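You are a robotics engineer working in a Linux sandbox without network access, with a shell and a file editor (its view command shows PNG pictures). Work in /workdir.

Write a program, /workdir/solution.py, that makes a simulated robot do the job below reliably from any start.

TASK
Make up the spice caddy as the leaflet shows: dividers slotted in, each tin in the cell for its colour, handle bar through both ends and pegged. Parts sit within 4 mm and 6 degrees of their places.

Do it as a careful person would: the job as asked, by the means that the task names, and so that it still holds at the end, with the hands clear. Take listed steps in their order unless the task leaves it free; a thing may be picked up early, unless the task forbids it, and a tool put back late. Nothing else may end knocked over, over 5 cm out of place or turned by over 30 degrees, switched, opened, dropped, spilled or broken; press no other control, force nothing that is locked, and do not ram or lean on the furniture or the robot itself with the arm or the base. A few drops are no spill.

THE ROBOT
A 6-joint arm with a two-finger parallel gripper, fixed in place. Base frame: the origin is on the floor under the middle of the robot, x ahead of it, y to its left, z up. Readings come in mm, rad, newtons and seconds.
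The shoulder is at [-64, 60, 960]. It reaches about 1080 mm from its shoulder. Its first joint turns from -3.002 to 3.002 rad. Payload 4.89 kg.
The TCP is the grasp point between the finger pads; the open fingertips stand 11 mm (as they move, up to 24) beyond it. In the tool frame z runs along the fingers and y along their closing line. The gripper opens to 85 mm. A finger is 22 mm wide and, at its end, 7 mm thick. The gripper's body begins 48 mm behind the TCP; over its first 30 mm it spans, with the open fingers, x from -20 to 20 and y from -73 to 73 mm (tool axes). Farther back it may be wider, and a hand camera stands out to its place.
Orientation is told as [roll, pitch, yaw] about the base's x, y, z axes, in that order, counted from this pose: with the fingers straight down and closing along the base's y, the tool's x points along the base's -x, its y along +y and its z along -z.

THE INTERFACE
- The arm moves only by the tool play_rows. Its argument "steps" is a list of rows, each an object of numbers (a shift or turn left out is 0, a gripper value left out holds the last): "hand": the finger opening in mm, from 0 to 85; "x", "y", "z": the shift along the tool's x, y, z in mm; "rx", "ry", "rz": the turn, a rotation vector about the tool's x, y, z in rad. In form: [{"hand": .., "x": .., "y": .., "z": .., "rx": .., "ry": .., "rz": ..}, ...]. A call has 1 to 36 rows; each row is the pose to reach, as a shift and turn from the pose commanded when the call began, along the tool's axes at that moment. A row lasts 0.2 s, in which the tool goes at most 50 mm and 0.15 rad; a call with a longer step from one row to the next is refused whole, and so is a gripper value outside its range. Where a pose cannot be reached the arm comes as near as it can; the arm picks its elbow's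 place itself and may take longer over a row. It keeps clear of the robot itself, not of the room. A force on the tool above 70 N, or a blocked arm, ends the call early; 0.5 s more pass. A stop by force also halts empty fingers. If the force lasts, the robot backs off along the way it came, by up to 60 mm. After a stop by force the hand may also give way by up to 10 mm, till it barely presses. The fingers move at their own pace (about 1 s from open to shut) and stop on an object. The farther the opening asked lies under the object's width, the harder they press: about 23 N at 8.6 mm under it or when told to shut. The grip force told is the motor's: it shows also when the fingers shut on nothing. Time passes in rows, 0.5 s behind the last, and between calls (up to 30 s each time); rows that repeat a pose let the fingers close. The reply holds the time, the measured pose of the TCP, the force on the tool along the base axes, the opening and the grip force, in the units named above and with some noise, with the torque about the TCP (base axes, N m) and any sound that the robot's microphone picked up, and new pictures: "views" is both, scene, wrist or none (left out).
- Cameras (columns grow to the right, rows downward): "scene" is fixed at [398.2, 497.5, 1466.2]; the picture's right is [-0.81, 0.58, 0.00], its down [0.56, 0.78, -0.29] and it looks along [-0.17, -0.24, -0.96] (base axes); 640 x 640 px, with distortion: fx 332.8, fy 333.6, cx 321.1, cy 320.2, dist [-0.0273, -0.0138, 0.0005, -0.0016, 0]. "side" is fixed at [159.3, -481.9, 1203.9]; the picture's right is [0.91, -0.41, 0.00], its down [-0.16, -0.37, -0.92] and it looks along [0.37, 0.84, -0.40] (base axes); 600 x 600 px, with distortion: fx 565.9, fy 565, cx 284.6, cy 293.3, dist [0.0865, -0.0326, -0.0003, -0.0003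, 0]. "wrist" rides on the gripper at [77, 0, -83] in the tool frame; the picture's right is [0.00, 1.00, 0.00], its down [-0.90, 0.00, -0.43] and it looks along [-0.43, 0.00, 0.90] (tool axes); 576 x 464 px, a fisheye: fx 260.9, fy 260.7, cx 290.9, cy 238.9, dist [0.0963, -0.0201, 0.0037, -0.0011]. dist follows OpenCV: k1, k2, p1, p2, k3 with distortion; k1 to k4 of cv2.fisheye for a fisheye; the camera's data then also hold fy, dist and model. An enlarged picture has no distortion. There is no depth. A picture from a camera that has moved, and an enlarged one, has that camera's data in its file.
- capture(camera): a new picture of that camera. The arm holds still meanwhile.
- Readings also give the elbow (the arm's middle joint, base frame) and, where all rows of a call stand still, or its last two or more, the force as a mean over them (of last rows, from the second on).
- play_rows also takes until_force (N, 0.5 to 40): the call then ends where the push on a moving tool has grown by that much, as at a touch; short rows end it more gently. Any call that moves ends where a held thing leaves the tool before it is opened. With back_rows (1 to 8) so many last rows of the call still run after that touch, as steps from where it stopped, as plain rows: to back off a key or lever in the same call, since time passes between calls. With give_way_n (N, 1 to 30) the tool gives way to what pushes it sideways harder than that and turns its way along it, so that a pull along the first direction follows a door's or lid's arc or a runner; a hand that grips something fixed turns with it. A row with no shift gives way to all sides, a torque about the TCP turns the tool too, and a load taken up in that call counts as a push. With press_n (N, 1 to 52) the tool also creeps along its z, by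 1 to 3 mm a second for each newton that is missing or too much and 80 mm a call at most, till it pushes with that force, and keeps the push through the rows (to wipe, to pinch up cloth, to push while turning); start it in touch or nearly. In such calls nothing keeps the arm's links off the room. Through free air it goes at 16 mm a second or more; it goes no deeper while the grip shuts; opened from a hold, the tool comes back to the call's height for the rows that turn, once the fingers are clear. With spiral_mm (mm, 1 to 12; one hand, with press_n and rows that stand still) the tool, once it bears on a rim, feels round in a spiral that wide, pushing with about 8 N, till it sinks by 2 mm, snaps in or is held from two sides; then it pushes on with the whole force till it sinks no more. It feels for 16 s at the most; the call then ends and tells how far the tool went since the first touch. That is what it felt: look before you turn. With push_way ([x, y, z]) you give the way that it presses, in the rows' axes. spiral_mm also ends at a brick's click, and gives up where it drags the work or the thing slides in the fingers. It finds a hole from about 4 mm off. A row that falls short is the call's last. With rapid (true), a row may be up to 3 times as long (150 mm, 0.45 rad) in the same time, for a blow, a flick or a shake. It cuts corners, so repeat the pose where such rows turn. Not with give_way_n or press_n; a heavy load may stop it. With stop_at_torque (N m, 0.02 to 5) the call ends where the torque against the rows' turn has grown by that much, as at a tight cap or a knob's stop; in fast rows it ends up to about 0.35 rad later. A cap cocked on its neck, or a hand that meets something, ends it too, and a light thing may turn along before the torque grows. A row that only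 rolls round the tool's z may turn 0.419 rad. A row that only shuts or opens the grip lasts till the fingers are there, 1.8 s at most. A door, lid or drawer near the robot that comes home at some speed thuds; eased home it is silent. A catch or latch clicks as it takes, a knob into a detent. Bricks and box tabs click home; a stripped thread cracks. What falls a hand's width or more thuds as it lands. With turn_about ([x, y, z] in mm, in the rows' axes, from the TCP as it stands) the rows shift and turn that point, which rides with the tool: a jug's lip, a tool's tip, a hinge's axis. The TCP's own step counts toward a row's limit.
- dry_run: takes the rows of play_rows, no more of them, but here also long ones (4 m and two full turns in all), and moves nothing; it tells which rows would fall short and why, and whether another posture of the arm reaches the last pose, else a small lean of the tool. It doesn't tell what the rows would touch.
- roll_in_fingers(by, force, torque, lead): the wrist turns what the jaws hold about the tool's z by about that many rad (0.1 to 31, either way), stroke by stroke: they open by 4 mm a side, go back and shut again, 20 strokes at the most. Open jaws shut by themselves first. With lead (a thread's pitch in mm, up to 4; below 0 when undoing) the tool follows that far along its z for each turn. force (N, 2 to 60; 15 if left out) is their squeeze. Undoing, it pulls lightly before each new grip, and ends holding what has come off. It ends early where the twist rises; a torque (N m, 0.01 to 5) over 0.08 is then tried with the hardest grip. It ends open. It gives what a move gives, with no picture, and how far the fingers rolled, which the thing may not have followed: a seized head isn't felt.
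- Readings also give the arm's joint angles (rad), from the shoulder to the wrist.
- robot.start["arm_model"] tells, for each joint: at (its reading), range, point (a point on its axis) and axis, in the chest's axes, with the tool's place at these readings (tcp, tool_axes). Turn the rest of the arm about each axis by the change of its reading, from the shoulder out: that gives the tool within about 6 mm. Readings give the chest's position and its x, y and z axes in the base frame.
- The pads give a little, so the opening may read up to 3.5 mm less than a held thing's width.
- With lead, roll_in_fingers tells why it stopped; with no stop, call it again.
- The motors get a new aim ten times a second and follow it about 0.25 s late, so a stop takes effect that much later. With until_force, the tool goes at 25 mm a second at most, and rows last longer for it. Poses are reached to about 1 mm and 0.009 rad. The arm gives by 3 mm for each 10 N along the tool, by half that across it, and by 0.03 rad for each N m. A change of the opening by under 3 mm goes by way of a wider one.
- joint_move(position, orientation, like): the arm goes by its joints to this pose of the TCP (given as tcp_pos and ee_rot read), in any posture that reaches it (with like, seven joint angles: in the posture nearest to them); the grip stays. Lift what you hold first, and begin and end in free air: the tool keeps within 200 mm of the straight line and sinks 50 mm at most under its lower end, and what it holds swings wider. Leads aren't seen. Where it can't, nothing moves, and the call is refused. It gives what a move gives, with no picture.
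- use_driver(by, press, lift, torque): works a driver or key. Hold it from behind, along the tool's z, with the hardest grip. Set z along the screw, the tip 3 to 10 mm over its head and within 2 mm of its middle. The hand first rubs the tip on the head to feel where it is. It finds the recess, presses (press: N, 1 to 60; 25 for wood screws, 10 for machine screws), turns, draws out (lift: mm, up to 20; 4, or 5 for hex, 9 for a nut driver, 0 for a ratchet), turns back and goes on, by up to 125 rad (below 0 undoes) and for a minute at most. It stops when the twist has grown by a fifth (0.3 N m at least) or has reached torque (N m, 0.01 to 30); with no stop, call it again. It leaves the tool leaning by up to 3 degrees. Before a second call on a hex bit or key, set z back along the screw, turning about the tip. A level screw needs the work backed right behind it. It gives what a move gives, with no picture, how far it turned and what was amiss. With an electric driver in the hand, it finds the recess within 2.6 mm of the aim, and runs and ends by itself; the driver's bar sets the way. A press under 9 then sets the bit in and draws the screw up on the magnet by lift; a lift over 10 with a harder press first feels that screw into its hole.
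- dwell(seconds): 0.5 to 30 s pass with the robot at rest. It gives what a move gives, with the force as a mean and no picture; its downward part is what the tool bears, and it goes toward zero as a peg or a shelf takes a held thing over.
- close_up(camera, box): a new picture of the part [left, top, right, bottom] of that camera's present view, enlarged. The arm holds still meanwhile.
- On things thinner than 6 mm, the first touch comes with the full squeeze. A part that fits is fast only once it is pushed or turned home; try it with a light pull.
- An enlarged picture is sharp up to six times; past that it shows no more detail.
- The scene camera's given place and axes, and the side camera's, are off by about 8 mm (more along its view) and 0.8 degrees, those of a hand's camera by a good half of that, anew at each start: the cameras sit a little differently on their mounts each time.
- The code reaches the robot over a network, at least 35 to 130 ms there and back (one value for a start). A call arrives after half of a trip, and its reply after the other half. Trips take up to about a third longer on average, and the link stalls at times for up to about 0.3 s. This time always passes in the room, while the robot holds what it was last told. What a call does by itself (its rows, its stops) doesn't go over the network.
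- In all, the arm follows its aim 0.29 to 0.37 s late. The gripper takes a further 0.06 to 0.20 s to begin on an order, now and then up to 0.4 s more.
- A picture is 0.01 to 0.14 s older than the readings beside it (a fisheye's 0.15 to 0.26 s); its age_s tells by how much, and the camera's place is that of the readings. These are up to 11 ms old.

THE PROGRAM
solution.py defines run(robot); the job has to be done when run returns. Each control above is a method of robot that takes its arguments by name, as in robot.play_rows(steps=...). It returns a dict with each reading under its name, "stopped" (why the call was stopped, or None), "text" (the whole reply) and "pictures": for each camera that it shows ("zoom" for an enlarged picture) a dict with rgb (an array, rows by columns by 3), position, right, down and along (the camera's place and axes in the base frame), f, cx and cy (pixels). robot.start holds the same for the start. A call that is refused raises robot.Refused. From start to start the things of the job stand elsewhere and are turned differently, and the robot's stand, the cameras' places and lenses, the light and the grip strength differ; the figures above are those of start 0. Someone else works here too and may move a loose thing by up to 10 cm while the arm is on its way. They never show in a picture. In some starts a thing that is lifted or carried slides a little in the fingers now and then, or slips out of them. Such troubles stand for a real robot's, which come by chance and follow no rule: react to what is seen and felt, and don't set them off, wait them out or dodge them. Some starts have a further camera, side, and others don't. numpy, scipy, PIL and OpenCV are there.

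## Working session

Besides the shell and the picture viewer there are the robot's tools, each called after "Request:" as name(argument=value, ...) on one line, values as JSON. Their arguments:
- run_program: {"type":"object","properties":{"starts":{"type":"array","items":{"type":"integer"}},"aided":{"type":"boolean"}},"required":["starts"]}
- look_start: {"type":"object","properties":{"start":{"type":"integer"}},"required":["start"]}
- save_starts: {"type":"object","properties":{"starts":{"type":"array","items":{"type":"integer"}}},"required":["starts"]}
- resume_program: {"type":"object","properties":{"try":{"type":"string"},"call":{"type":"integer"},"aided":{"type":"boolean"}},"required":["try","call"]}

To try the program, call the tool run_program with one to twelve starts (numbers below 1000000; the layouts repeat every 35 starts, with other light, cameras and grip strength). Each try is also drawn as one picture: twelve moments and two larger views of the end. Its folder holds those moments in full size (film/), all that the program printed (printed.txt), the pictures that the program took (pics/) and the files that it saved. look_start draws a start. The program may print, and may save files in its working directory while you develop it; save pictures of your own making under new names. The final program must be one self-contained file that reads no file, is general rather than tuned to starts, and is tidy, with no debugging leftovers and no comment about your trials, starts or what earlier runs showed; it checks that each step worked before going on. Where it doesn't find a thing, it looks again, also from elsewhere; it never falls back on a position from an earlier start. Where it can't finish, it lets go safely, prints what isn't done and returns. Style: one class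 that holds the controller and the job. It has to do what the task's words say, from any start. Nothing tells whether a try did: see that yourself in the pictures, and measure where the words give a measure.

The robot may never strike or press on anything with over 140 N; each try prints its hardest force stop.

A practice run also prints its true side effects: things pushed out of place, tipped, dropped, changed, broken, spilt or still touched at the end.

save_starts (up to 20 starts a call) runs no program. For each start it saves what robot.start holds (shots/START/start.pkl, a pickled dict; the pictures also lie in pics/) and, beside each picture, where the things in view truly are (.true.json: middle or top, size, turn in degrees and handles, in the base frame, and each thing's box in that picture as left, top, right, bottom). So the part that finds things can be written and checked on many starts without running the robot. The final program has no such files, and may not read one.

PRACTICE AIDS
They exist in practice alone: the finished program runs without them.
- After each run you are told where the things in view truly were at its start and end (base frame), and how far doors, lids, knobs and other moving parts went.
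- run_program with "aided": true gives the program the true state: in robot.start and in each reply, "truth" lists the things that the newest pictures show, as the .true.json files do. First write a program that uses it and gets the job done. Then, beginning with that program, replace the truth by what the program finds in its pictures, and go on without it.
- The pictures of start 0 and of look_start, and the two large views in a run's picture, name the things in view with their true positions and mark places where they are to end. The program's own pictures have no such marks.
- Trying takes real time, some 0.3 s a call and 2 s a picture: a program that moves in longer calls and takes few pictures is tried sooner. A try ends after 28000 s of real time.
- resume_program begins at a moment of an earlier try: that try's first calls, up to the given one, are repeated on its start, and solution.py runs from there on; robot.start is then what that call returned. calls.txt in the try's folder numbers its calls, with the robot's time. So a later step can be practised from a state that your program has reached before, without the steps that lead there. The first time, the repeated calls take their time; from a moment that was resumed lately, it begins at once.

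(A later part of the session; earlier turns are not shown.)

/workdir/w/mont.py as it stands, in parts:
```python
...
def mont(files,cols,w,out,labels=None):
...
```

```bash
cd /workdir && ls . src w runs && cat src/a_geom.py
```

```text
.:
pics
runs
shots
solution.py
src
start0
w

runs:
003_start2
004_start2
005_start0
005_start1
005_start12
005_start16
005_start2
005_start20
005_start21
005_start26
005_start33
005_start4
005_start5
005_start6

src:
a_geom.py
b_view.py

w:
M.pkl
ba.py
ba2.py
ba3.py
base0.py
collect.py
lay.png
lay.py
m1.jpg
m1.py
m2.jpg
m2.py
m3.jpg
m3.py
m4.py
m5.py
mont.py
rect.py
show.py
t1.py
truth.py
vis0.py
x2.npy
x2b.npy
"""Makes up the spice caddy: dividers, tins, handle bar and pegs.

Lengths are in mm. Once the caddy is found, all poses (4 x 4 matrices) are in the work frame: its origin is
under the middle of the caddy on the top of the mat, x runs from the caddy's front to its back, z is up.
"""
import itertools
from functools import lru_cache
from types import SimpleNamespace as Record

import cv2
import numpy as np
from scipy import ndimage
from scipy.optimize import least_squares, linear_sum_assignment
from scipy.spatial import ConvexHull
from scipy.spatial.transform import Rotation

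X, Y, Z = np.eye(3)

# The kit.
MAT_HEIGHT = 750.0                      # over the floor; a first guess that the survey refines
TABLE_Z = -10.0
TABLE = (-280, 510, -595, 595)
MAT = (-200, 130, -360, 360)
FLOOR_Z, RIM_Z = 18.0, 54.0             # the caddy's floor and the top of its walls
END_IN, END_OUT = 147.6, 159.1          # the faces of its end boards
END_OUTLINE = [(-69.2, 0), (-69.2, 66), (-21.7, 156), (-12.8, 161.8), (12.8, 161.8), (21.7, 156), (69.2, 66),
               (69.2, 0)]
HOLE_Z = 140.0
SLOTS = (-87.0, -29.0, 29.0, 87.0)
CELL_X, CELL_Y = (30.0, -30.0), (116.0, 58.0, 0.0, -58.0, -116.0)
SHORT, LONG, BAR = np.array([123.0, 5, 36]), np.array([293.0, 5, 36]), np.array([380.0, 16, 16])
SHORT_STANDS = [(-130.0, y) for y in (-268.0, -222.0, 222.0, 268.0)]
LONG_STAND = (-120.0, 0.0)
PEG_HOLDERS, HOLDER_TOP = [(-150.0, -322.0), (-150.0, 322.0)], 25.0
PEG_HOLE = 170.5                        # from the middle of the bar
TIN = ((-40.0, 26.0, 21.0), (26.0, 40.0, 22.0))         # sections along the axis: from, to, radius
PEG = ((-31.0, -9.0, 4.0), (-9.0, 9.0, 7.0))            # counted from the middle of the head

# The robot.
TOOL_DOWN = np.diag([-1.0, 1.0, -1.0])
UPPER_ARM, FOREARM, WRIST_SIDE, WRIST_AHEAD, TOOL_LENGTH = 425.0, 392.0, 134.0, 100.0, 242.0
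JOINT_LOW = np.array([-2.9, -1.2, 0.16, -0.9, 0.35, -2.98])
JOINT_HIGH = np.array([2.9, 1.9, 2.75, 4.2, 2.79, 2.98])
CAMERA_PLACE, CAMERA_PITCH = np.array([77.0, 0.0, -82.0]), 0.4442


# ---------------------------------------------------------------- poses

def unit(v):
    return v / np.maximum(np.linalg.norm(v, axis=-1, keepdims=True), 1e-9)


def turn(axis, angle=1.0):
    return cv2.Rodrigues(np.asarray(axis, float) * angle)[0]


def rotvec(rotation):
    return Rotation.from_matrix(rotation).as_rotvec()


def pose(place=(0, 0, 0), rotation=None):
    result = np.eye(4)
    result[:3, 3] = place
    if rotation is not None:
        result[:3, :3] = rotation
    return result


def inverse(t):
    return pose(-t[:3, :3].T @ t[:3, 3], t[:3, :3].T)


def apply(t, points):
    return np.asarray(points, float) @ t[:3, :3].T + t[:3, 3]


def shifted(t, by):
    return pose(t[:3, 3] + by, t[:3, :3])


def turned(t, rotation, about):
    return pose(about + rotation @ (t[:3, 3] - about), rotation @ t[:3, :3])


def nudged(t, x):
    """The pose moved by a shift and a rotation vector, both in its own axes."""
    return t @ pose(x[:3], turn(x[3:6]))


def blend(a, b, share):
    step = rotvec(a[:3, :3].T @ b[:3, :3])
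    return pose(a[:3, 3] + share * (b[:3, 3] - a[:3, 3]), a[:3, :3] @ turn(step, share))


def gap(a, b):
    """Distance and angle between two poses."""
    cosine = (np.trace(a[:3, :3].T @ b[:3, :3]) - 1) / 2
    return np.linalg.norm(a[:3, 3] - b[:3, 3]), np.arccos(np.clip(cosine, -1, 1))


def line(a, b, step, angle_step=0.12):
    """Poses along the straight way from a (left out) to b."""
    distance, angle = gap(a, b)
    count = max(1, int(np.ceil(max(distance / step, angle / angle_step))))
    return [blend(a, b, k / count) for k in range(1, count + 1)]


def heading(angle):
    return np.array([np.cos(angle), np.sin(angle), 0.0])


def axis_frame(axis):
    """A rotation whose z is the given axis and whose y is level."""
    side = unit(np.cross(Z, axis)) if abs(axis[2]) < 0.9999 else Y
    return np.column_stack([np.cross(side, axis), side, axis])


def around(count):
    return np.arange(count) * 2 * np.pi / count


def within(rectangle, points, margin=0.0):
    x, y = np.asarray(points)[..., 0], np.asarray(points)[..., 1]
    return ((x > rectangle[0] + margin) & (x < rectangle[1] - margin)
            & (y > rectangle[2] + margin) & (y < rectangle[3] - margin))


def ground(points):
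    return np.where(within(MAT, points), 0.0, TABLE_Z)


CAMERA = pose(CAMERA_PLACE, turn(Y, -CAMERA_PITCH) @ turn(Z, np.pi / 2))


# ---------------------------------------------------------------- the arm, about its first axis

def arm_joints(tool):
    """Joint angles (elbow up) for a tool pose, or None where it is out of comfortable reach."""
    wrist = tool[:3, 3] - TOOL_LENGTH * tool[:3, 2]
    radius = np.hypot(wrist[0], wrist[1])
    if radius < 240:
        return None
    pan = np.arctan2(wrist[1], wrist[0]) - np.arcsin(WRIST_SIDE / radius)
    n = turn(Z, -pan) @ tool[:3, :3] @ TOOL_DOWN
    pitch, lean, roll = np.arctan2(n[0, 2], n[2, 2]), np.arcsin(np.clip(n[1, 2], -1, 1)), np.arctan2(n[1, 0], n[1, 1])
    ahead = np.sqrt(radius ** 2 - WRIST_SIDE ** 2) - WRIST_AHEAD * np.cos(pitch)
    up = wrist[2] + WRIST_AHEAD * np.sin(pitch)
    cosine = (ahead ** 2 + up ** 2 - UPPER_ARM ** 2 - FOREARM ** 2) / (2 * UPPER_ARM * FOREARM)
    if abs(cosine) > 1:
        return None
    elbow = np.arccos(cosine)
    shoulder = np.arctan2(ahead, up) - np.arctan2(FOREARM * np.sin(elbow), UPPER_ARM + FOREARM * cosine)
    q = np.array([pan, shoulder, elbow, shoulder + elbow - pitch, np.pi / 2 + lean, -roll])
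    return q if np.all(q > JOINT_LOW) and np.all(q < JOINT_HIGH) else None


def arm_links(q):
    """The tool pose, and points along the middle of the forearm and wrist."""
    pan = turn(Z, q[0])
    pitch = q[1] + q[2] - q[3]
    elbow = UPPER_ARM * np.array([np.sin(q[1]), 0, np.cos(q[1])])
    first = elbow + FOREARM * np.array([np.sin(q[1] + q[2]), 0, np.cos(q[1] + q[2])])
    second = first + WRIST_SIDE * Y
    third = second + WRIST_AHEAD * np.array([np.cos(pitch), 0, -np.sin(pitch)])
    rotation = turn(Y, pitch) @ turn(X, np.pi / 2 - q[4]) @ turn(Z, -q[5]) @ TOOL_DOWN
    spine = [first + (elbow - first) * share for share in (0, 0.2, 0.4, 0.7)]
    spine += [(first + second) / 2, second, (second + third) / 2, third]
    return pose(pan @ (third + TOOL_LENGTH * rotation[:, 2]), pan @ rotation), np.array(spine) @ pan.T


def fingertip(opening):
    """How far the fingertips stand beyond the TCP."""
    return np.sqrt(57.15 ** 2 - (opening / 2 - 5.7) ** 2) - 32.8


def box_skin(low, high, step):
    """Points on the faces of a box."""
    ticks = [np.linspace(a, b, int(np.ceil(abs(b - a) / step)) + 1) for a, b in zip(low, high)]
    points = np.stack(np.meshgrid(*ticks), -1).reshape(-1, 3)
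    return points[(np.isclose(points, low) | np.isclose(points, high)).any(1)]


def round_skin(sections, step):
    """Points on the sides of a stack of cylinders."""
    return np.array([radius * heading(a) + z * Z for low, high, radius in sections
                     for z in np.linspace(low, high, int(np.ceil((high - low) / step)) + 1)
                     for a in around(max(6, int(6.3 * radius / step)))])


@lru_cache(maxsize=None)
def hand_skin(opening):
    """Points on the gripper and its camera, in the tool frame."""
    tip, y = fingertip(opening), opening / 2
    knuckle = np.array([0, 60 + 0.12 * opening, -60 - 0.2 * opening])
    link = [np.array([x, y + 27, tip - 47]) * (1 - s) + (knuckle + x * X) * s
            for x in (-14, 0, 14) for s in np.linspace(0, 1.15, 6)]
    finger = np.vstack([box_skin((-11, y, tip - 37), (11, y + 7, tip), 7.5),
                        box_skin((-7, y + 13, tip - 37), (7, y + 13, tip - 6), 8),
                        box_skin((-14, y + 2, tip - 52), (14, y + 26, tip - 39), 14), link])
    camera = apply(CAMERA, box_skin((-14, -14, -27), (14, 14, 2), 15))
    return np.vstack([finger, finger * [1, -1, 1], camera, [(48, 0, -103), (60, 0, -98)],
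                      box_skin((-20, -36, -82), (20, 36, -48), 18), round_skin([(-190, -86, 38)], 20),
                      box_skin((-53, -13, -110), (-30, 13, -74), 13)])


# ---------------------------------------------------------------- solids

def solid(corners, margin=0.0):
    """A convex obstacle. The margin is extra room that moves should leave around it."""
    corners = np.asarray(corners, float)
    planes = np.unique(ConvexHull(corners).equations.round(4), axis=0)
    return Record(planes=planes, low=corners.min(0), high=corners.max(0), margin=margin)


def box_corners(low, high):
    return np.array(list(itertools.product(*zip(low, high))), float)


def block(low, high, margin=0.0):
    return solid(box_corners(low, high), margin)


def clearance(points, solids, enough=30.0):
    """The least distance (at most `enough`) from any of the points to any of the solids."""
    least, low, high = enough, points.min(0), points.max(0)
    for body in solids:
        if max((body.low - high).max(), (low - body.high).max()) - body.margin >= least:
            continue
        outside = np.maximum(np.maximum(body.low - points, points - body.high), 0)
        outside = np.sqrt(np.einsum('ij,ij->i', outside, outside))
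        near = outside <= max(least + body.margin, 0)
        if near.any():
            depth = (body.planes[:, :3] @ points[near].T + body.planes[:, 3:]).max(0)
            least = min(least, np.where(depth > 0, np.maximum(depth, outside[near]), depth).min() - body.margin)
    return least


def hidden(points, eye, solids):
    """Which points have a solid between themselves and the eye."""
    result = np.zeros(len(points), bool)
    low, high = np.minimum(points.min(0), eye), np.maximum(points.max(0), eye)
    for body in solids:
        if (body.low > high).any() or (body.high < low + 1).any():
            continue
        start = body.planes[:, :3] @ points.T + body.planes[:, 3:] + 1.0
        slope = body.planes[:, :3] @ (eye - points).T
        cut = -start / np.where(abs(slope) < 1e-9, 1e-9, slope)
        result |= np.where(slope <= -1e-9, cut, 0).max(0) < np.where(slope > -1e-9, cut, 1).min(0)
    return result


def caddy_solids():
    result = [block((-69.2, -END_OUT, 0), (69.2, END_OUT, FLOOR_Z))]
    for s in (1, -1):
        result.append(block((s * 57.5, -END_IN, 0), (s * 69.2, END_IN, RIM_Z)))
        result.append(solid([(x, s * y, z) for x, z in END_OUTLINE for y in (END_IN, END_OUT)]))
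    return result


def bench_solids():
    """The table and wall, the leaflet, and the mat with its stands."""
    result = [block((TABLE[0], TABLE[2], -700), (TABLE[1], 1500, TABLE_Z)),
              block((MAT[0], MAT[2], TABLE_Z), (MAT[1], MAT[3], 0)),
              block((TABLE[1] - 70, -1500, 100), (TABLE[1] + 100, 1500, 1500)),
              solid([(x, y, z) for y in (-258, 168) for x, z in ((172, -10), (335, 290), (345, 290), (380, -10))], 2)]
    result += [block((x + d - 9, y - 12, 0), (x + d + 9, y + 12, 10)) for x, y in SHORT_STANDS for d in (-36, 36)]
    result += [block((-132, y - 9, 0), (-108, y + 9, 10)) for y in (-87, 87)]
    result += [block((-188, y - 7, 0), (-156, y + 7, 10)) for y in (-110, 110)]
    result += [solid(round_skin([(0, HOLDER_TOP, 13)], 9) + [x, y, 0]) for x, y in PEG_HOLDERS]
    return result
```

```bash
cd /workdir && cat src/b_view.py w/collect.py
```

```text
# ---------------------------------------------------------------- pictures

def make_view(picture):
    """A picture with its camera. `told` is the camera's pose as read, `pose` the best known one."""
    u, _, vt = np.linalg.svd(np.column_stack([picture['right'], picture['down'], picture['along']]))
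    told = pose(picture['position'], u @ vt)
    rgb = np.asarray(picture['rgb'], np.float32) / 255
    return Record(rgb=rgb, lab=cv2.cvtColor(rgb, cv2.COLOR_RGB2Lab) * np.float32([1, 1.5, 1.5]), told=told, pose=told,
                  focal=np.array([picture['f'], picture.get('fy', picture['f'])]),
                  middle=np.array([picture['cx'], picture['cy']]) - 0.5, model=picture.get('model'),
                  dist=picture.get('dist'), usable=np.ones(rgb.shape[:2], np.float32))


def project(view, points, camera=None):
    q = apply(inverse(view.pose if camera is None else camera), points)
    if view.model == 'fisheye':
        radius = np.maximum(np.hypot(q[..., 0], q[..., 1]), 1e-9)
        angle = np.minimum(np.arctan2(radius, q[..., 2]), 1.6)
        flat = q[..., :2] * (angle * np.polyval([*view.dist[::-1], 1], angle ** 2) / radius)[..., None]
    else:
        flat = q[..., :2] / np.maximum(q[..., 2:], 1.0)
        if view.dist is not None:
            k1, k2, p1, p2, k3 = view.dist
            r2 = np.minimum((flat ** 2).sum(-1, keepdims=True), 2.5)
            flat = flat * (np.polyval([k3, k2, k1, 1], r2) + 2 * flat @ [[p2], [p1]]) + r2 * [p2, p1]
    return view.middle + view.focal * flat


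def sample(image, pixels):
    """The image's values at pixels of any shape; zero outside."""
    flat = np.clip(pixels.reshape(-1, 2), -9, 9999).astype(np.float32)
    count = len(flat)
    flat = np.pad(flat, ((0, -count % 256), (0, 0))).reshape(-1, 256, 2)
    values = cv2.remap(image, flat, None, cv2.INTER_LINEAR)
    return values.reshape(-1, *image.shape[2:])[:count].reshape(*pixels.shape[:-1], *image.shape[2:])


def mask_hand(view, opening, mount, spare):
    """Marks the parts of a wrist picture that the gripper or the lens's rim takes up."""
    tip, y = fingertip(opening), opening / 2
    parts = [box_corners((-22, -75, -75), (22, 75, -44))]
    for s in (1, -1):
        parts.append(box_corners((-11 - spare, s * (y - spare), tip - 40), (11 + spare, s * (y + 13 + spare), tip + spare)))
        parts.append(np.vstack([box_corners((-16, s * (y - spare), tip - 45), (16, s * (y + 30), tip - 35 + spare)),
                                box_corners((-22, 0, -70), (22, s * 78, -55))]))
    for corners in parts:
        points = np.vstack([corners * share + corner * (1 - share) for corner in corners for share in (0.5, 1)])
        pixels = np.clip(project(view, points, CAMERA @ mount), -9999, 9999)
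        cv2.fillConvexPoly(view.usable, cv2.convexHull(pixels.astype(np.int32)), 0)
    if view.model == 'fisheye':
        rows, columns = np.indices(view.usable.shape)
        view.usable[np.hypot(columns - view.middle[0], rows - view.middle[1]) > 1.19 * view.focal[0]] = 0


def in_sight(view, points, solids=()):
    return (sample(view.usable, project(view, points)) > 0.99) & ~hidden(points, view.pose[:3, 3], solids)


def plane_grid(rectangle, step, z):
    x, y = np.meshgrid(np.arange(rectangle[0], rectangle[1], step), np.arange(rectangle[2], rectangle[3], step),
                       indexing='ij')
    return np.stack([x, y, np.full(x.shape, z)], -1).astype(float)


def mat_guesses(views):
    """Likely poses of the work frame in the base frame: a grey mat on wood, with the wooden caddy on it."""
    step, half = 10, 50
    grid = plane_grid((-400, 1500, -1500, 1500), step, MAT_HEIGHT)
    grey, wood, seen = (np.zeros(grid.shape[:2], np.float32) for _ in range(3))
    for view in views:
        pixels = project(view, grid)
        hue, saturation, value = np.moveaxis(cv2.cvtColor(sample(view.rgb, pixels), cv2.COLOR_RGB2HSV), -1, 0)
        usable = sample(view.usable, pixels)
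        wood += usable * ((hue > 12) & (hue < 62) & (saturation > 0.25) & (value > 0.3))
        grey += usable * ((saturation < 0.22) & (value > 0.35))
        seen += usable
    patch = plane_grid(np.array([-half, half + 1, -half, half + 1]) * step, step, 0)
    in_reach = (abs(np.hypot(grid[..., 0], grid[..., 1]) - 700) < 280) & (grid[..., 0] > 0)
    guesses = []
    for yaw in around(120):
        local = patch @ turn(Z, yaw)
        mat = within(MAT, local) & ~within((-100, 130, -200, 200), local)
        rim = within(MAT, local, -70) & ~within(MAT, local)
        caddy = within((-60, 70, -150, 150), local)
        shares = [cv2.filter2D(image / np.maximum(seen, 1), -1, (part / part.sum()).astype(np.float32))
                  for image, part in ((grey, mat), (wood, rim), (wood, caddy))]
        score = shares[0] * shares[1] * np.sqrt(np.maximum(shares[2], 0)) * in_reach
        best = np.unravel_index(score.argmax(), score.shape)
        guesses.append((score[best], pose(grid[best], turn(Z, yaw))))
    guesses.sort(key=lambda guess: -guess[0])
    distinct = []
    for _, guess in guesses:
        if all(gap(guess, other)[1] > 0.3 for other in distinct):
            distinct.append(guess)
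    return distinct[:2]


import pickle
class Job:
    def __init__(s, robot):
        s.robot=robot; s.work=np.eye(4); s.base=pose([60,0,960]); s.log=[]
        s.read(robot.start); s.cmd=s.tool.copy()
    def read(s,o):
        s.o=o; s.meas=pose(o['tcp_pos'],Rotation.from_euler('xyz',o['ee_rot']).as_matrix()@TOOL_DOWN); s.tool=inverse(s.work)@s.meas
        s.q=np.delete(o['joint angles'],2)
    def ik(s,t): return arm_joints(inverse(s.base)@s.work@t)
    def fk(s,q): return inverse(s.work)@s.base@arm_links(q)[0]
    def play(s,poses,**kw):
        for i in range(0,len(poses),36):
            rows=[]
            for t in poses[i:i+36]:
                d=inverse(s.tool)@t; rows.append(dict(zip(['x','y','z','rx','ry','rz'],map(float,np.r_[d[:3,3],rotvec(d[:3,:3])]))))
            s.cmd=s.cmd@d; s.read(s.robot.play_rows(steps=rows,**kw))
            if s.o['stopped']: print(s.o['text'])
    def go(s,t):
        q=s.ik(t); n=1
        while True:
            P=[s.fk(s.q+(q-s.q)*(1-np.cos(np.pi*k/n))/2) for k in range(n+1)]
            g=np.array([gap(a,b) for a,b in zip(P,P[1:])]).max(0)
            if g[0]<46 and g[1]<.135: break
            n+=1
        s.play(P[1:]+[t]*2)
    def pic(s,name,box=None):
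        o=s.robot.capture(camera='wrist') if box is None else s.robot.close_up(camera='wrist',box=box)
        c=list(o['pictures'].values())[0]; s.log.append(dict(name=name,pic=c,meas=s.meas,cmd=s.cmd,q=s.q,w=s.o['gripper_width']))
        v=make_view(c); v.pose=inverse(s.work)@v.told; mask_hand(v,85,np.eye(4),6); return v
    def zoom(s,v,name,P):
        u=project(v,P); lo,hi=u.min(0),u.max(0); h=min(max((hi-lo).max()/2,48),170); m=np.clip((lo+hi)/2,h,[576-h,464-h])
        return s.pic(name,[int(a) for a in (*(m-h),*(m+h))])
    def look_pose(s,target,dist,yaw,lean0=np.zeros(3),up=.3):
        home=unit((apply(inverse(s.work),s.base[:3,3])-target)*[1,1,0])
        for k in np.arange(0,3,.08):
          for dy in (0,.5,-.5,1,-1):
            back=unit(Z+lean0+home*k)
            R=turn(unit(np.cross(Z,back)),np.arccos(min(back[2],1)))@turn(Z,yaw+dy)@turn(Y,CAMERA_PITCH-up)@TOOL_DOWN
            t=pose(target+back*dist-R@CAMERA_PLACE,R); q=s.ik(t)
            if q is not None and q[2]>.35: return t
def run(robot):
    j=Job(robot)
    vs=[make_view(c) for c in robot.start['pictures'].values()]
    for v in vs:
        if v.model=='fisheye': mask_hand(v,85,np.eye(4),6)
    g=mat_guesses(vs)[0]; az=np.arctan2(g[1,3],g[0,3]-60)
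    j.play(line(j.tool,shifted(j.tool,(1150-j.tool[2,3])*Z),45))
    j.go(pose(np.array([60,0,1210])+520*heading(az),turn(Z,az/2)@turn(Y,-.15)@TOOL_DOWN))
    v=j.pic('high'); j.work=mat_guesses(vs+[v,v])[0]; j.read(j.o); print(j.work.round(2))
    cad=box_corners((-75,-165,0),(75,165,100))
    for x,y,yaw,lean,d in [(-150,-430,0,(-.1,0),380),(90,-420,.9,(0,-.1),380),(110,-230,1.57,(0,0),410),(0,0,1.57,(0,-.2),400),(-170,-200,0,(-.3,0),380),(0,0,0,(-.7,0),420),(0,0,0,(0.1,0),400),(-170,200,0,(-.3,0),380),(-150,430,0,(-.1,0),380),(90,420,-.9,(0,.1),380),(110,230,-1.57,(0,0),410),(0,0,-1.57,(0,.2),400)]:
        t=j.look_pose(np.array([x,y,20.]),d,yaw,np.array([*lean,0]))
        if t is None or t[2,3]<195: print('skip',x,y,t); continue
        j.go(t); v=j.pic('survey'); print(t[:3,3].round(),j.q)
        if (x,y)==(0,0): j.zoom(v,'caddy',cad)
    j.go(pose([-100,0,250],TOOL_DOWN)); t=j.tool.copy(); j.pic('fingers',[180,180,400,400])
    if abs(j.work[0,3]-660)<25:
      for d in [(1,0,0),(1,0,0),(-1,0,0),(-1,0,0),(0,1,0),(0,1,0),(0,-1,0),(0,-1,0),(0,0,-30),(0,0,-30),(0,0,30)]:
        j.play([shifted(j.tool,d)]*2); j.pic('step')
    pickle.dump(dict(log=j.log,work=j.work,start=robot.start),open('log.pkl','wb'))
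```

```bash
cd /workdir && cat w/vis0.py w/m2.py w/truth.py w/mont.py
```

```text
import numpy as np,cv2,pickle
from scipy.spatial.transform import Rotation as Rot
from scipy.optimize import least_squares
np.set_printoptions(precision=3,suppress=True,linewidth=200)
def unit(v): return v/np.maximum(np.linalg.norm(v,axis=-1,keepdims=True),1e-9)
class View:
    def __init__(s,c,O=np.zeros(3),M=np.eye(3)):
        s.c=c; s.rgb=c['rgb']; u,_,v=np.linalg.svd(np.array([c['right'],c['down'],c['along']]).T)
        s.A0=M.T@u@v; s.p0=M.T@(c['position']-O); s.set(np.zeros(6))
        s.f=np.array([c['f'],c.get('fy',c['f'])]); s.pp=np.array([c['cx'],c['cy']])-.5
        lab=cv2.cvtColor(s.rgb.astype(np.float32)/255,cv2.COLOR_RGB2Lab); s.lab=lab*np.float32([1,1.5,1.5])
    def set(s,x): s.p=s.p0+s.A0@x[:3]; s.A=s.A0@Rot.from_rotvec(x[3:6]).as_matrix()
    def proj(s,P):
        q=(P-s.p)@s.A
        if s.c.get('model')=='fisheye':
            r=np.maximum(np.hypot(q[...,0],q[...,1]),1e-9); th=np.arctan2(r,q[...,2]); k=s.c['dist']
            g=th*(1+k[0]*th**2+k[1]*th**4+k[2]*th**6+k[3]*th**8)/r
        else: g=1/np.maximum(q[...,2],1e-3)
        return s.pp+s.f*q[...,:2]*g[...,None]
    def rect(s,o,a,b,ra,rb,k,grid=10):
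        u=np.arange(ra[0],ra[1],1/k);v=np.arange(rb[0],rb[1],1/k)
        P=np.array(o,float)+u[None,:,None]*np.array(a)+v[:,None,None]*np.array(b)
        im=cv2.remap(s.rgb,s.proj(P).astype(np.float32),None,cv2.INTER_CUBIC)[...,::-1].copy()
        if grid:
          for x in range(int(np.ceil(ra[0]/grid))*grid,ra[1],grid):
            X=int(round((x-ra[0])*k)); cv2.putText(im,str(x),(X-10,28),0,.35,(255,255,0))
            for y in range(int(np.ceil(rb[0]/grid))*grid,rb[1],grid):
                Y=int(round((y-rb[0])*k)); cv2.drawMarker(im,(X,Y),(255,255,0),0,5)
          for y in range(int(np.ceil(rb[0]/grid))*grid,rb[1],grid): cv2.putText(im,str(y),(0,int((y-rb[0])*k)+4),0,.35,(255,255,0))
        return im
def pts(segs,step=6):
    P=[];T=[]
    for a,b in segs:
        a=np.array(a,float);b=np.array(b,float);n=max(1,int(round(np.linalg.norm(b-a)/step-.27)))
        P.append(a+(b-a)*((np.arange(n)+.5)/n)[:,None]);T.append(np.tile(unit(b-a),(n,1)))
    return np.vstack(P),np.vstack(T)
def search(v,P,T,rng):
    u=v.proj(P);t=unit(v.proj(P+T)-u);n=np.c_[-t[:,1],t[:,0]]
    k=v.f[0]/np.linalg.norm(P-v.p,axis=1); h,w=v.rgb.shape[:2]
    R=max(3,int(rng*np.median(k)))+1
    ok=(u[:,0]>R)&(u[:,0]<w-R)&(u[:,1]>R)&(u[:,1]<h-R)
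    s=np.arange(-R-1,R+2.)
    prof=sum(cv2.remap(v.lab,(u[:,None]+n[:,None]*s[:,None]+t[:,None]*d).astype(np.float32),None,cv2.INTER_LINEAR) for d in(-2,-1,0,1,2))/5
    g=np.linalg.norm(prof[:,2:]-prof[:,:-2],axis=2);s=s[1:-1]
    pk=(g[:,1:-1]>=g[:,2:])&(g[:,1:-1]>g[:,:-2])
    sc=np.minimum(g[:,1:-1],15)*pk*np.exp(-(s[1:-1]/R)**2*1.5);j=sc.argmax(1)+1;i=np.arange(len(P))
    a,b,c=g[i,j-1],g[i,j],g[i,j+1];off=s[j]+.5*(a-c)/np.minimum(a-2*b+c,-1e-6)
    ok&=(b>3)&(sc.max(1)>0)
    return ok,u+n*off[:,None],n/k[:,None],b
def fit(views,model,x,scale,rngs,calib=False,prior=None):
    x=np.array(x,float);x0=x.copy();scale=np.array(scale,float)
    for rng in rngs:
        obs=[]
        for v in views:
            if calib: v.set(x[-6:])
            P,T,vis=model(x,v); o=search(v,P,T,rng); obs.append((o[0]&vis,)+o[1:])
        def f(x):
            r=[]
            for v,(ok,u,n,b) in zip(views,obs):
                if calib: v.set(x[-6:])
                r.append((((v.proj(model(x,v)[0])-u)*n).sum(1))[ok])
            return np.concatenate(r+[(x-x0)/scale*.01])
        x=least_squares(f,x,loss='cauchy',f_scale=max(.15,rng/5),x_scale=scale,max_nfev=12).x
    r=f(x); print('n',len(r),'mad',np.median(abs(r)))
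    return x
def draw(v,P,k=2,im=None,col=(0,255,0)):
    if im is None: im=cv2.resize(v.rgb[...,::-1],None,fx=k,fy=k,interpolation=cv2.INTER_CUBIC)
    for u in (v.proj(P)+.5)*k-.5:
        if abs(u).max()<5000: cv2.circle(im,(int(round(u[0]*4)),int(round(u[1]*4))),4,col,-1,cv2.LINE_AA,2)
    return im
import sys; sys.path.insert(0,'/workdir/w')
from m1 import *
from scipy.spatial import ConvexHull
def hull(P): return np.unique(ConvexHull(np.array(P,float)).equations.round(6),axis=0)
def box(x0,x1,y0,y1,z0,z1): return hull([(x,y,z) for x in(x0,x1) for y in(y0,y1) for z in(z0,z1)])
def hidden(P,eye,solids,eps=1.):
    h=np.zeros(len(P),bool)
    for S in solids:
        a=P@S[:,:3].T+S[:,3]+eps;b=(eye-P)@S[:,:3].T; b[abs(b)<1e-9]=1e-9
        t=-a/b; h|=np.maximum(np.where(b<0,t,0).max(1),0)<np.minimum(np.where(b>0,t,1).min(1),1)
    return h
names='cx cy yaw W H Li Lo Hs wt Ht wu Hu Wi Wr Hr Zf Lr mx0 mx1 my dt dH dl ds gx gy gz ga'.split()
x0=[120,0,0,70,52,148,158,64,22,155,14,160,63,58,52,14,143,-80,250,357,2.5,36,146.5,61.5,0,0,0,0]
def geo(x):
    cx,cy,yaw,W,H,Li,Lo,Hs,wt,Ht,wu,Hu,Wi,Wr,Hr,Zf,Lr,mx0,mx1,my,dt,dH,dl,ds,gx,gy,gz,ga=x[:len(names)]
    S=[];so=[]
    def add(a,b,n): S.append((a,b,n))
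    for s in(1,-1):
        add((s*W,-145,H),(s*W,145,H),60); add((s*W,-155,0),(s*W,155,0),60); add((s*Wi,-140,H),(s*Wi,140,H),1)
        for y in(-116,-58,0,58,116): add((s*Wr,y-22,Hr),(s*Wr,y+22,Hr),8); add((s*Wr,y-22,Zf),(s*Wr,y+22,Zf),8)
        so.append(box(*sorted((s*Wr,s*W)),-Li,Li,0,Hr))
        pr=[(-W,0),(-W,Hs),(-wt,Ht),(-wu,Hu),(wu,Hu),(wt,Ht),(W,Hs),(W,0)]
        so.append(hull([(a,s*y,b) for a,b in pr for y in(Li,Lo)]))
        for k,n in enumerate((12,20,2,6,2,20,12,28)):
            for y in((Li,Lo) if 0<k<6 else (Lo,)): add((pr[k][0],s*y,pr[k][1]),(pr[(k+1)%8][0],s*y,pr[(k+1)%8][1]),n)
        for t in(1,-1): add((t*8,s*Lr,Hr),(t*52,s*Lr,Hr),8);add((t*8,s*Lr,Zf),(t*52,s*Lr,Zf),8)
    def mk(S):
        P=np.vstack([np.array(a)+(np.array(b)-a)*((np.arange(n)+.5)/n)[:,None] for a,b,n in S]);T=np.vstack([np.tile(unit(np.array(b,float)-a),(n,1)) for a,b,n in S]);return P,T
    P,T=mk(S);R=Rot.from_euler('z',yaw/1000).as_matrix();P=P@R.T+[cx,cy,0]
    so=[np.c_[s[:,:3],s[:,3]-s[:,:3]@[cx,cy,0]] for s in so]
    S=[(a,b,n) for (a,b),n in zip(rectz(-dt,dt,-dl,dl,dH),(2,60,2,60))];so.append(box(-2.5,2.5,-146.5,146.5,0,36))
    for y in (222,268,-222,-268): S+=[(a,b,n) for (a,b),n in zip(rectz(-10-ds,-10+ds,y-dt,y+dt,dH),(24,2,24,2))];so.append(box(-71.5,51.5,y-2.5,y+2.5,0,36))
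    S+=[(a,b,n) for (a,b),n in zip(rectz(mx0,mx1,-my,my,0),(30,60,30,60))]
    Q,U=mk(S)
    return np.vstack([P,Q])@Rot.from_euler('z',ga/1000).as_matrix().T+[gx,gy,gz],np.vstack([T,U]),so
from functools import lru_cache
geoc=lru_cache(4)(geo)
vc={}
def model(x,v):
    P,T,so=geoc(tuple(x[:len(names)]))
    if id(v) not in vc: vc[id(v)]=~hidden(P,v.p,so)
    return P,T,vc[id(v)]
if __name__=='__main__':
    F=[V[i] for i in range(42) if L[i][0]!='z' and i not in (6,30)]
    x=np.r_[x0,np.load('w/x2.npy')];sc=np.r_[np.ones(len(x0)),1,1,1,.003,.003,.003]
    x=fit(Z,model,x,sc,(3,2,1.5,1,1),True);print(dict(zip(names,x.round(2).tolist())),x[-6:]*[1,1,1,1e3,1e3,1e3])
    np.save('w/x2b.npy',x)
    y=fit(F,model,x,sc,(8,3,2,1),True);print(dict(zip(names,y.round(2).tolist())),y[-6:]*[1,1,1,1e3,1e3,1e3])
    for v in V: v.set(x[-6:])
import pickle,json,glob,numpy as np
def truth(i):
    T={}
    for f in glob.glob(f'/workdir/shots/{i%35}/pics/*.true.json'):
        for t in json.load(open(f))['things']: T[(t['name'],tuple(t['centre']))]=t
    T=list(T.values())
    L=[t for t in T if t['name']=='long divider'][0]
    a=np.radians(L['yaw']+90); R=np.array([[np.cos(a),-np.sin(a),0],[np.sin(a),np.cos(a),0],[0,0,1]])
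    O=np.array([*L['centre'][:2],750.])
    return T,O,R,a
if __name__=='__main__':
  for i in range(35):
    T,O,R,a=truth(i)
    d=sorted([(int(np.hypot(t['centre'][0]-60,t['centre'][1])),t['name'][:4],'LYING %d'%((t['yaw']-np.degrees(np.arctan2(t['centre'][1],t['centre'][0]-60)))%180) if t['tilt']>10 else '') for t in T if 'tin' in t['name']])
    P=np.array([t['centre'][:2] for t in T if 'tin' in t['name']]); D=np.linalg.norm(P[:,None]-P,axis=2)+np.eye(10)*999
    print(i,(R.T@([60,0,750]-O))[:2].round(),d[0],d[-3:],'mind %.0f'%D.min(),[x for x in d[1:-3] if x[2]],[ (t['tilt'],t['centre'][2]) for t in T if 0<t['tilt']<80])
import cv2,numpy as np,sys
def mont(files,cols,w,out,labels=None):
    ims=[]
    for k,f in enumerate(files):
        im=cv2.imread(f) if isinstance(f,str) else f
        h=int(im.shape[0]*w/im.shape[1]); im=cv2.resize(im,(w,h),interpolation=cv2.INTER_AREA if w<im.shape[1] else cv2.INTER_CUBIC)
        cv2.putText(im,str(labels[k]) if labels else (f[-24:] if isinstance(f,str) else str(k)),(4,14),0,0.45,(0,255,255),1)
        ims.append(im)
    H=max(i.shape[0] for i in ims)
    ims=[np.pad(i,((0,H-i.shape[0]),(0,0),(0,0))) for i in ims]
    while len(ims)%cols: ims.append(np.zeros_like(ims[0]))
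    cv2.imwrite(out,np.vstack([np.hstack(ims[i:i+cols]) for i in range(0,len(ims),cols)]))
if __name__=='__main__':
    mont(sys.argv[4:],int(sys.argv[2]),int(sys.argv[3]),sys.argv[1])
```

```bash
cd /workdir && cat > w/ld.py <<'E'
import pickle,sys,numpy as np,cv2
sys.path.insert(0,'/workdir/w')
from mont import mont
from truth import truth
np.set_printoptions(precision=2,suppress=True,linewidth=200)
ST=[0,1,2,4,5,6,12,16,20,21,26,33]
def load(i): return pickle.load(open(f'/workdir/runs/005_start{i}/log.pkl','rb'))
E
python3 -c "
import sys; sys.path.insert(0,'w')
from ld import *
d=load(4); L=d['log']; print([l['name'] for l in L])
mont([l['pic']['rgb'][...,::-1].copy() for l in L],5,400,'w/m1.jpg',[f'{k} '+l['name'] for k,l in enumerate(L)])
"
```

```text
['high', 'survey', 'survey', 'survey', 'survey', 'caddy', 'survey', 'survey', 'caddy', 'survey', 'caddy', 'survey', 'survey', 'survey', 'survey', 'survey', 'caddy', 'fingers']
```

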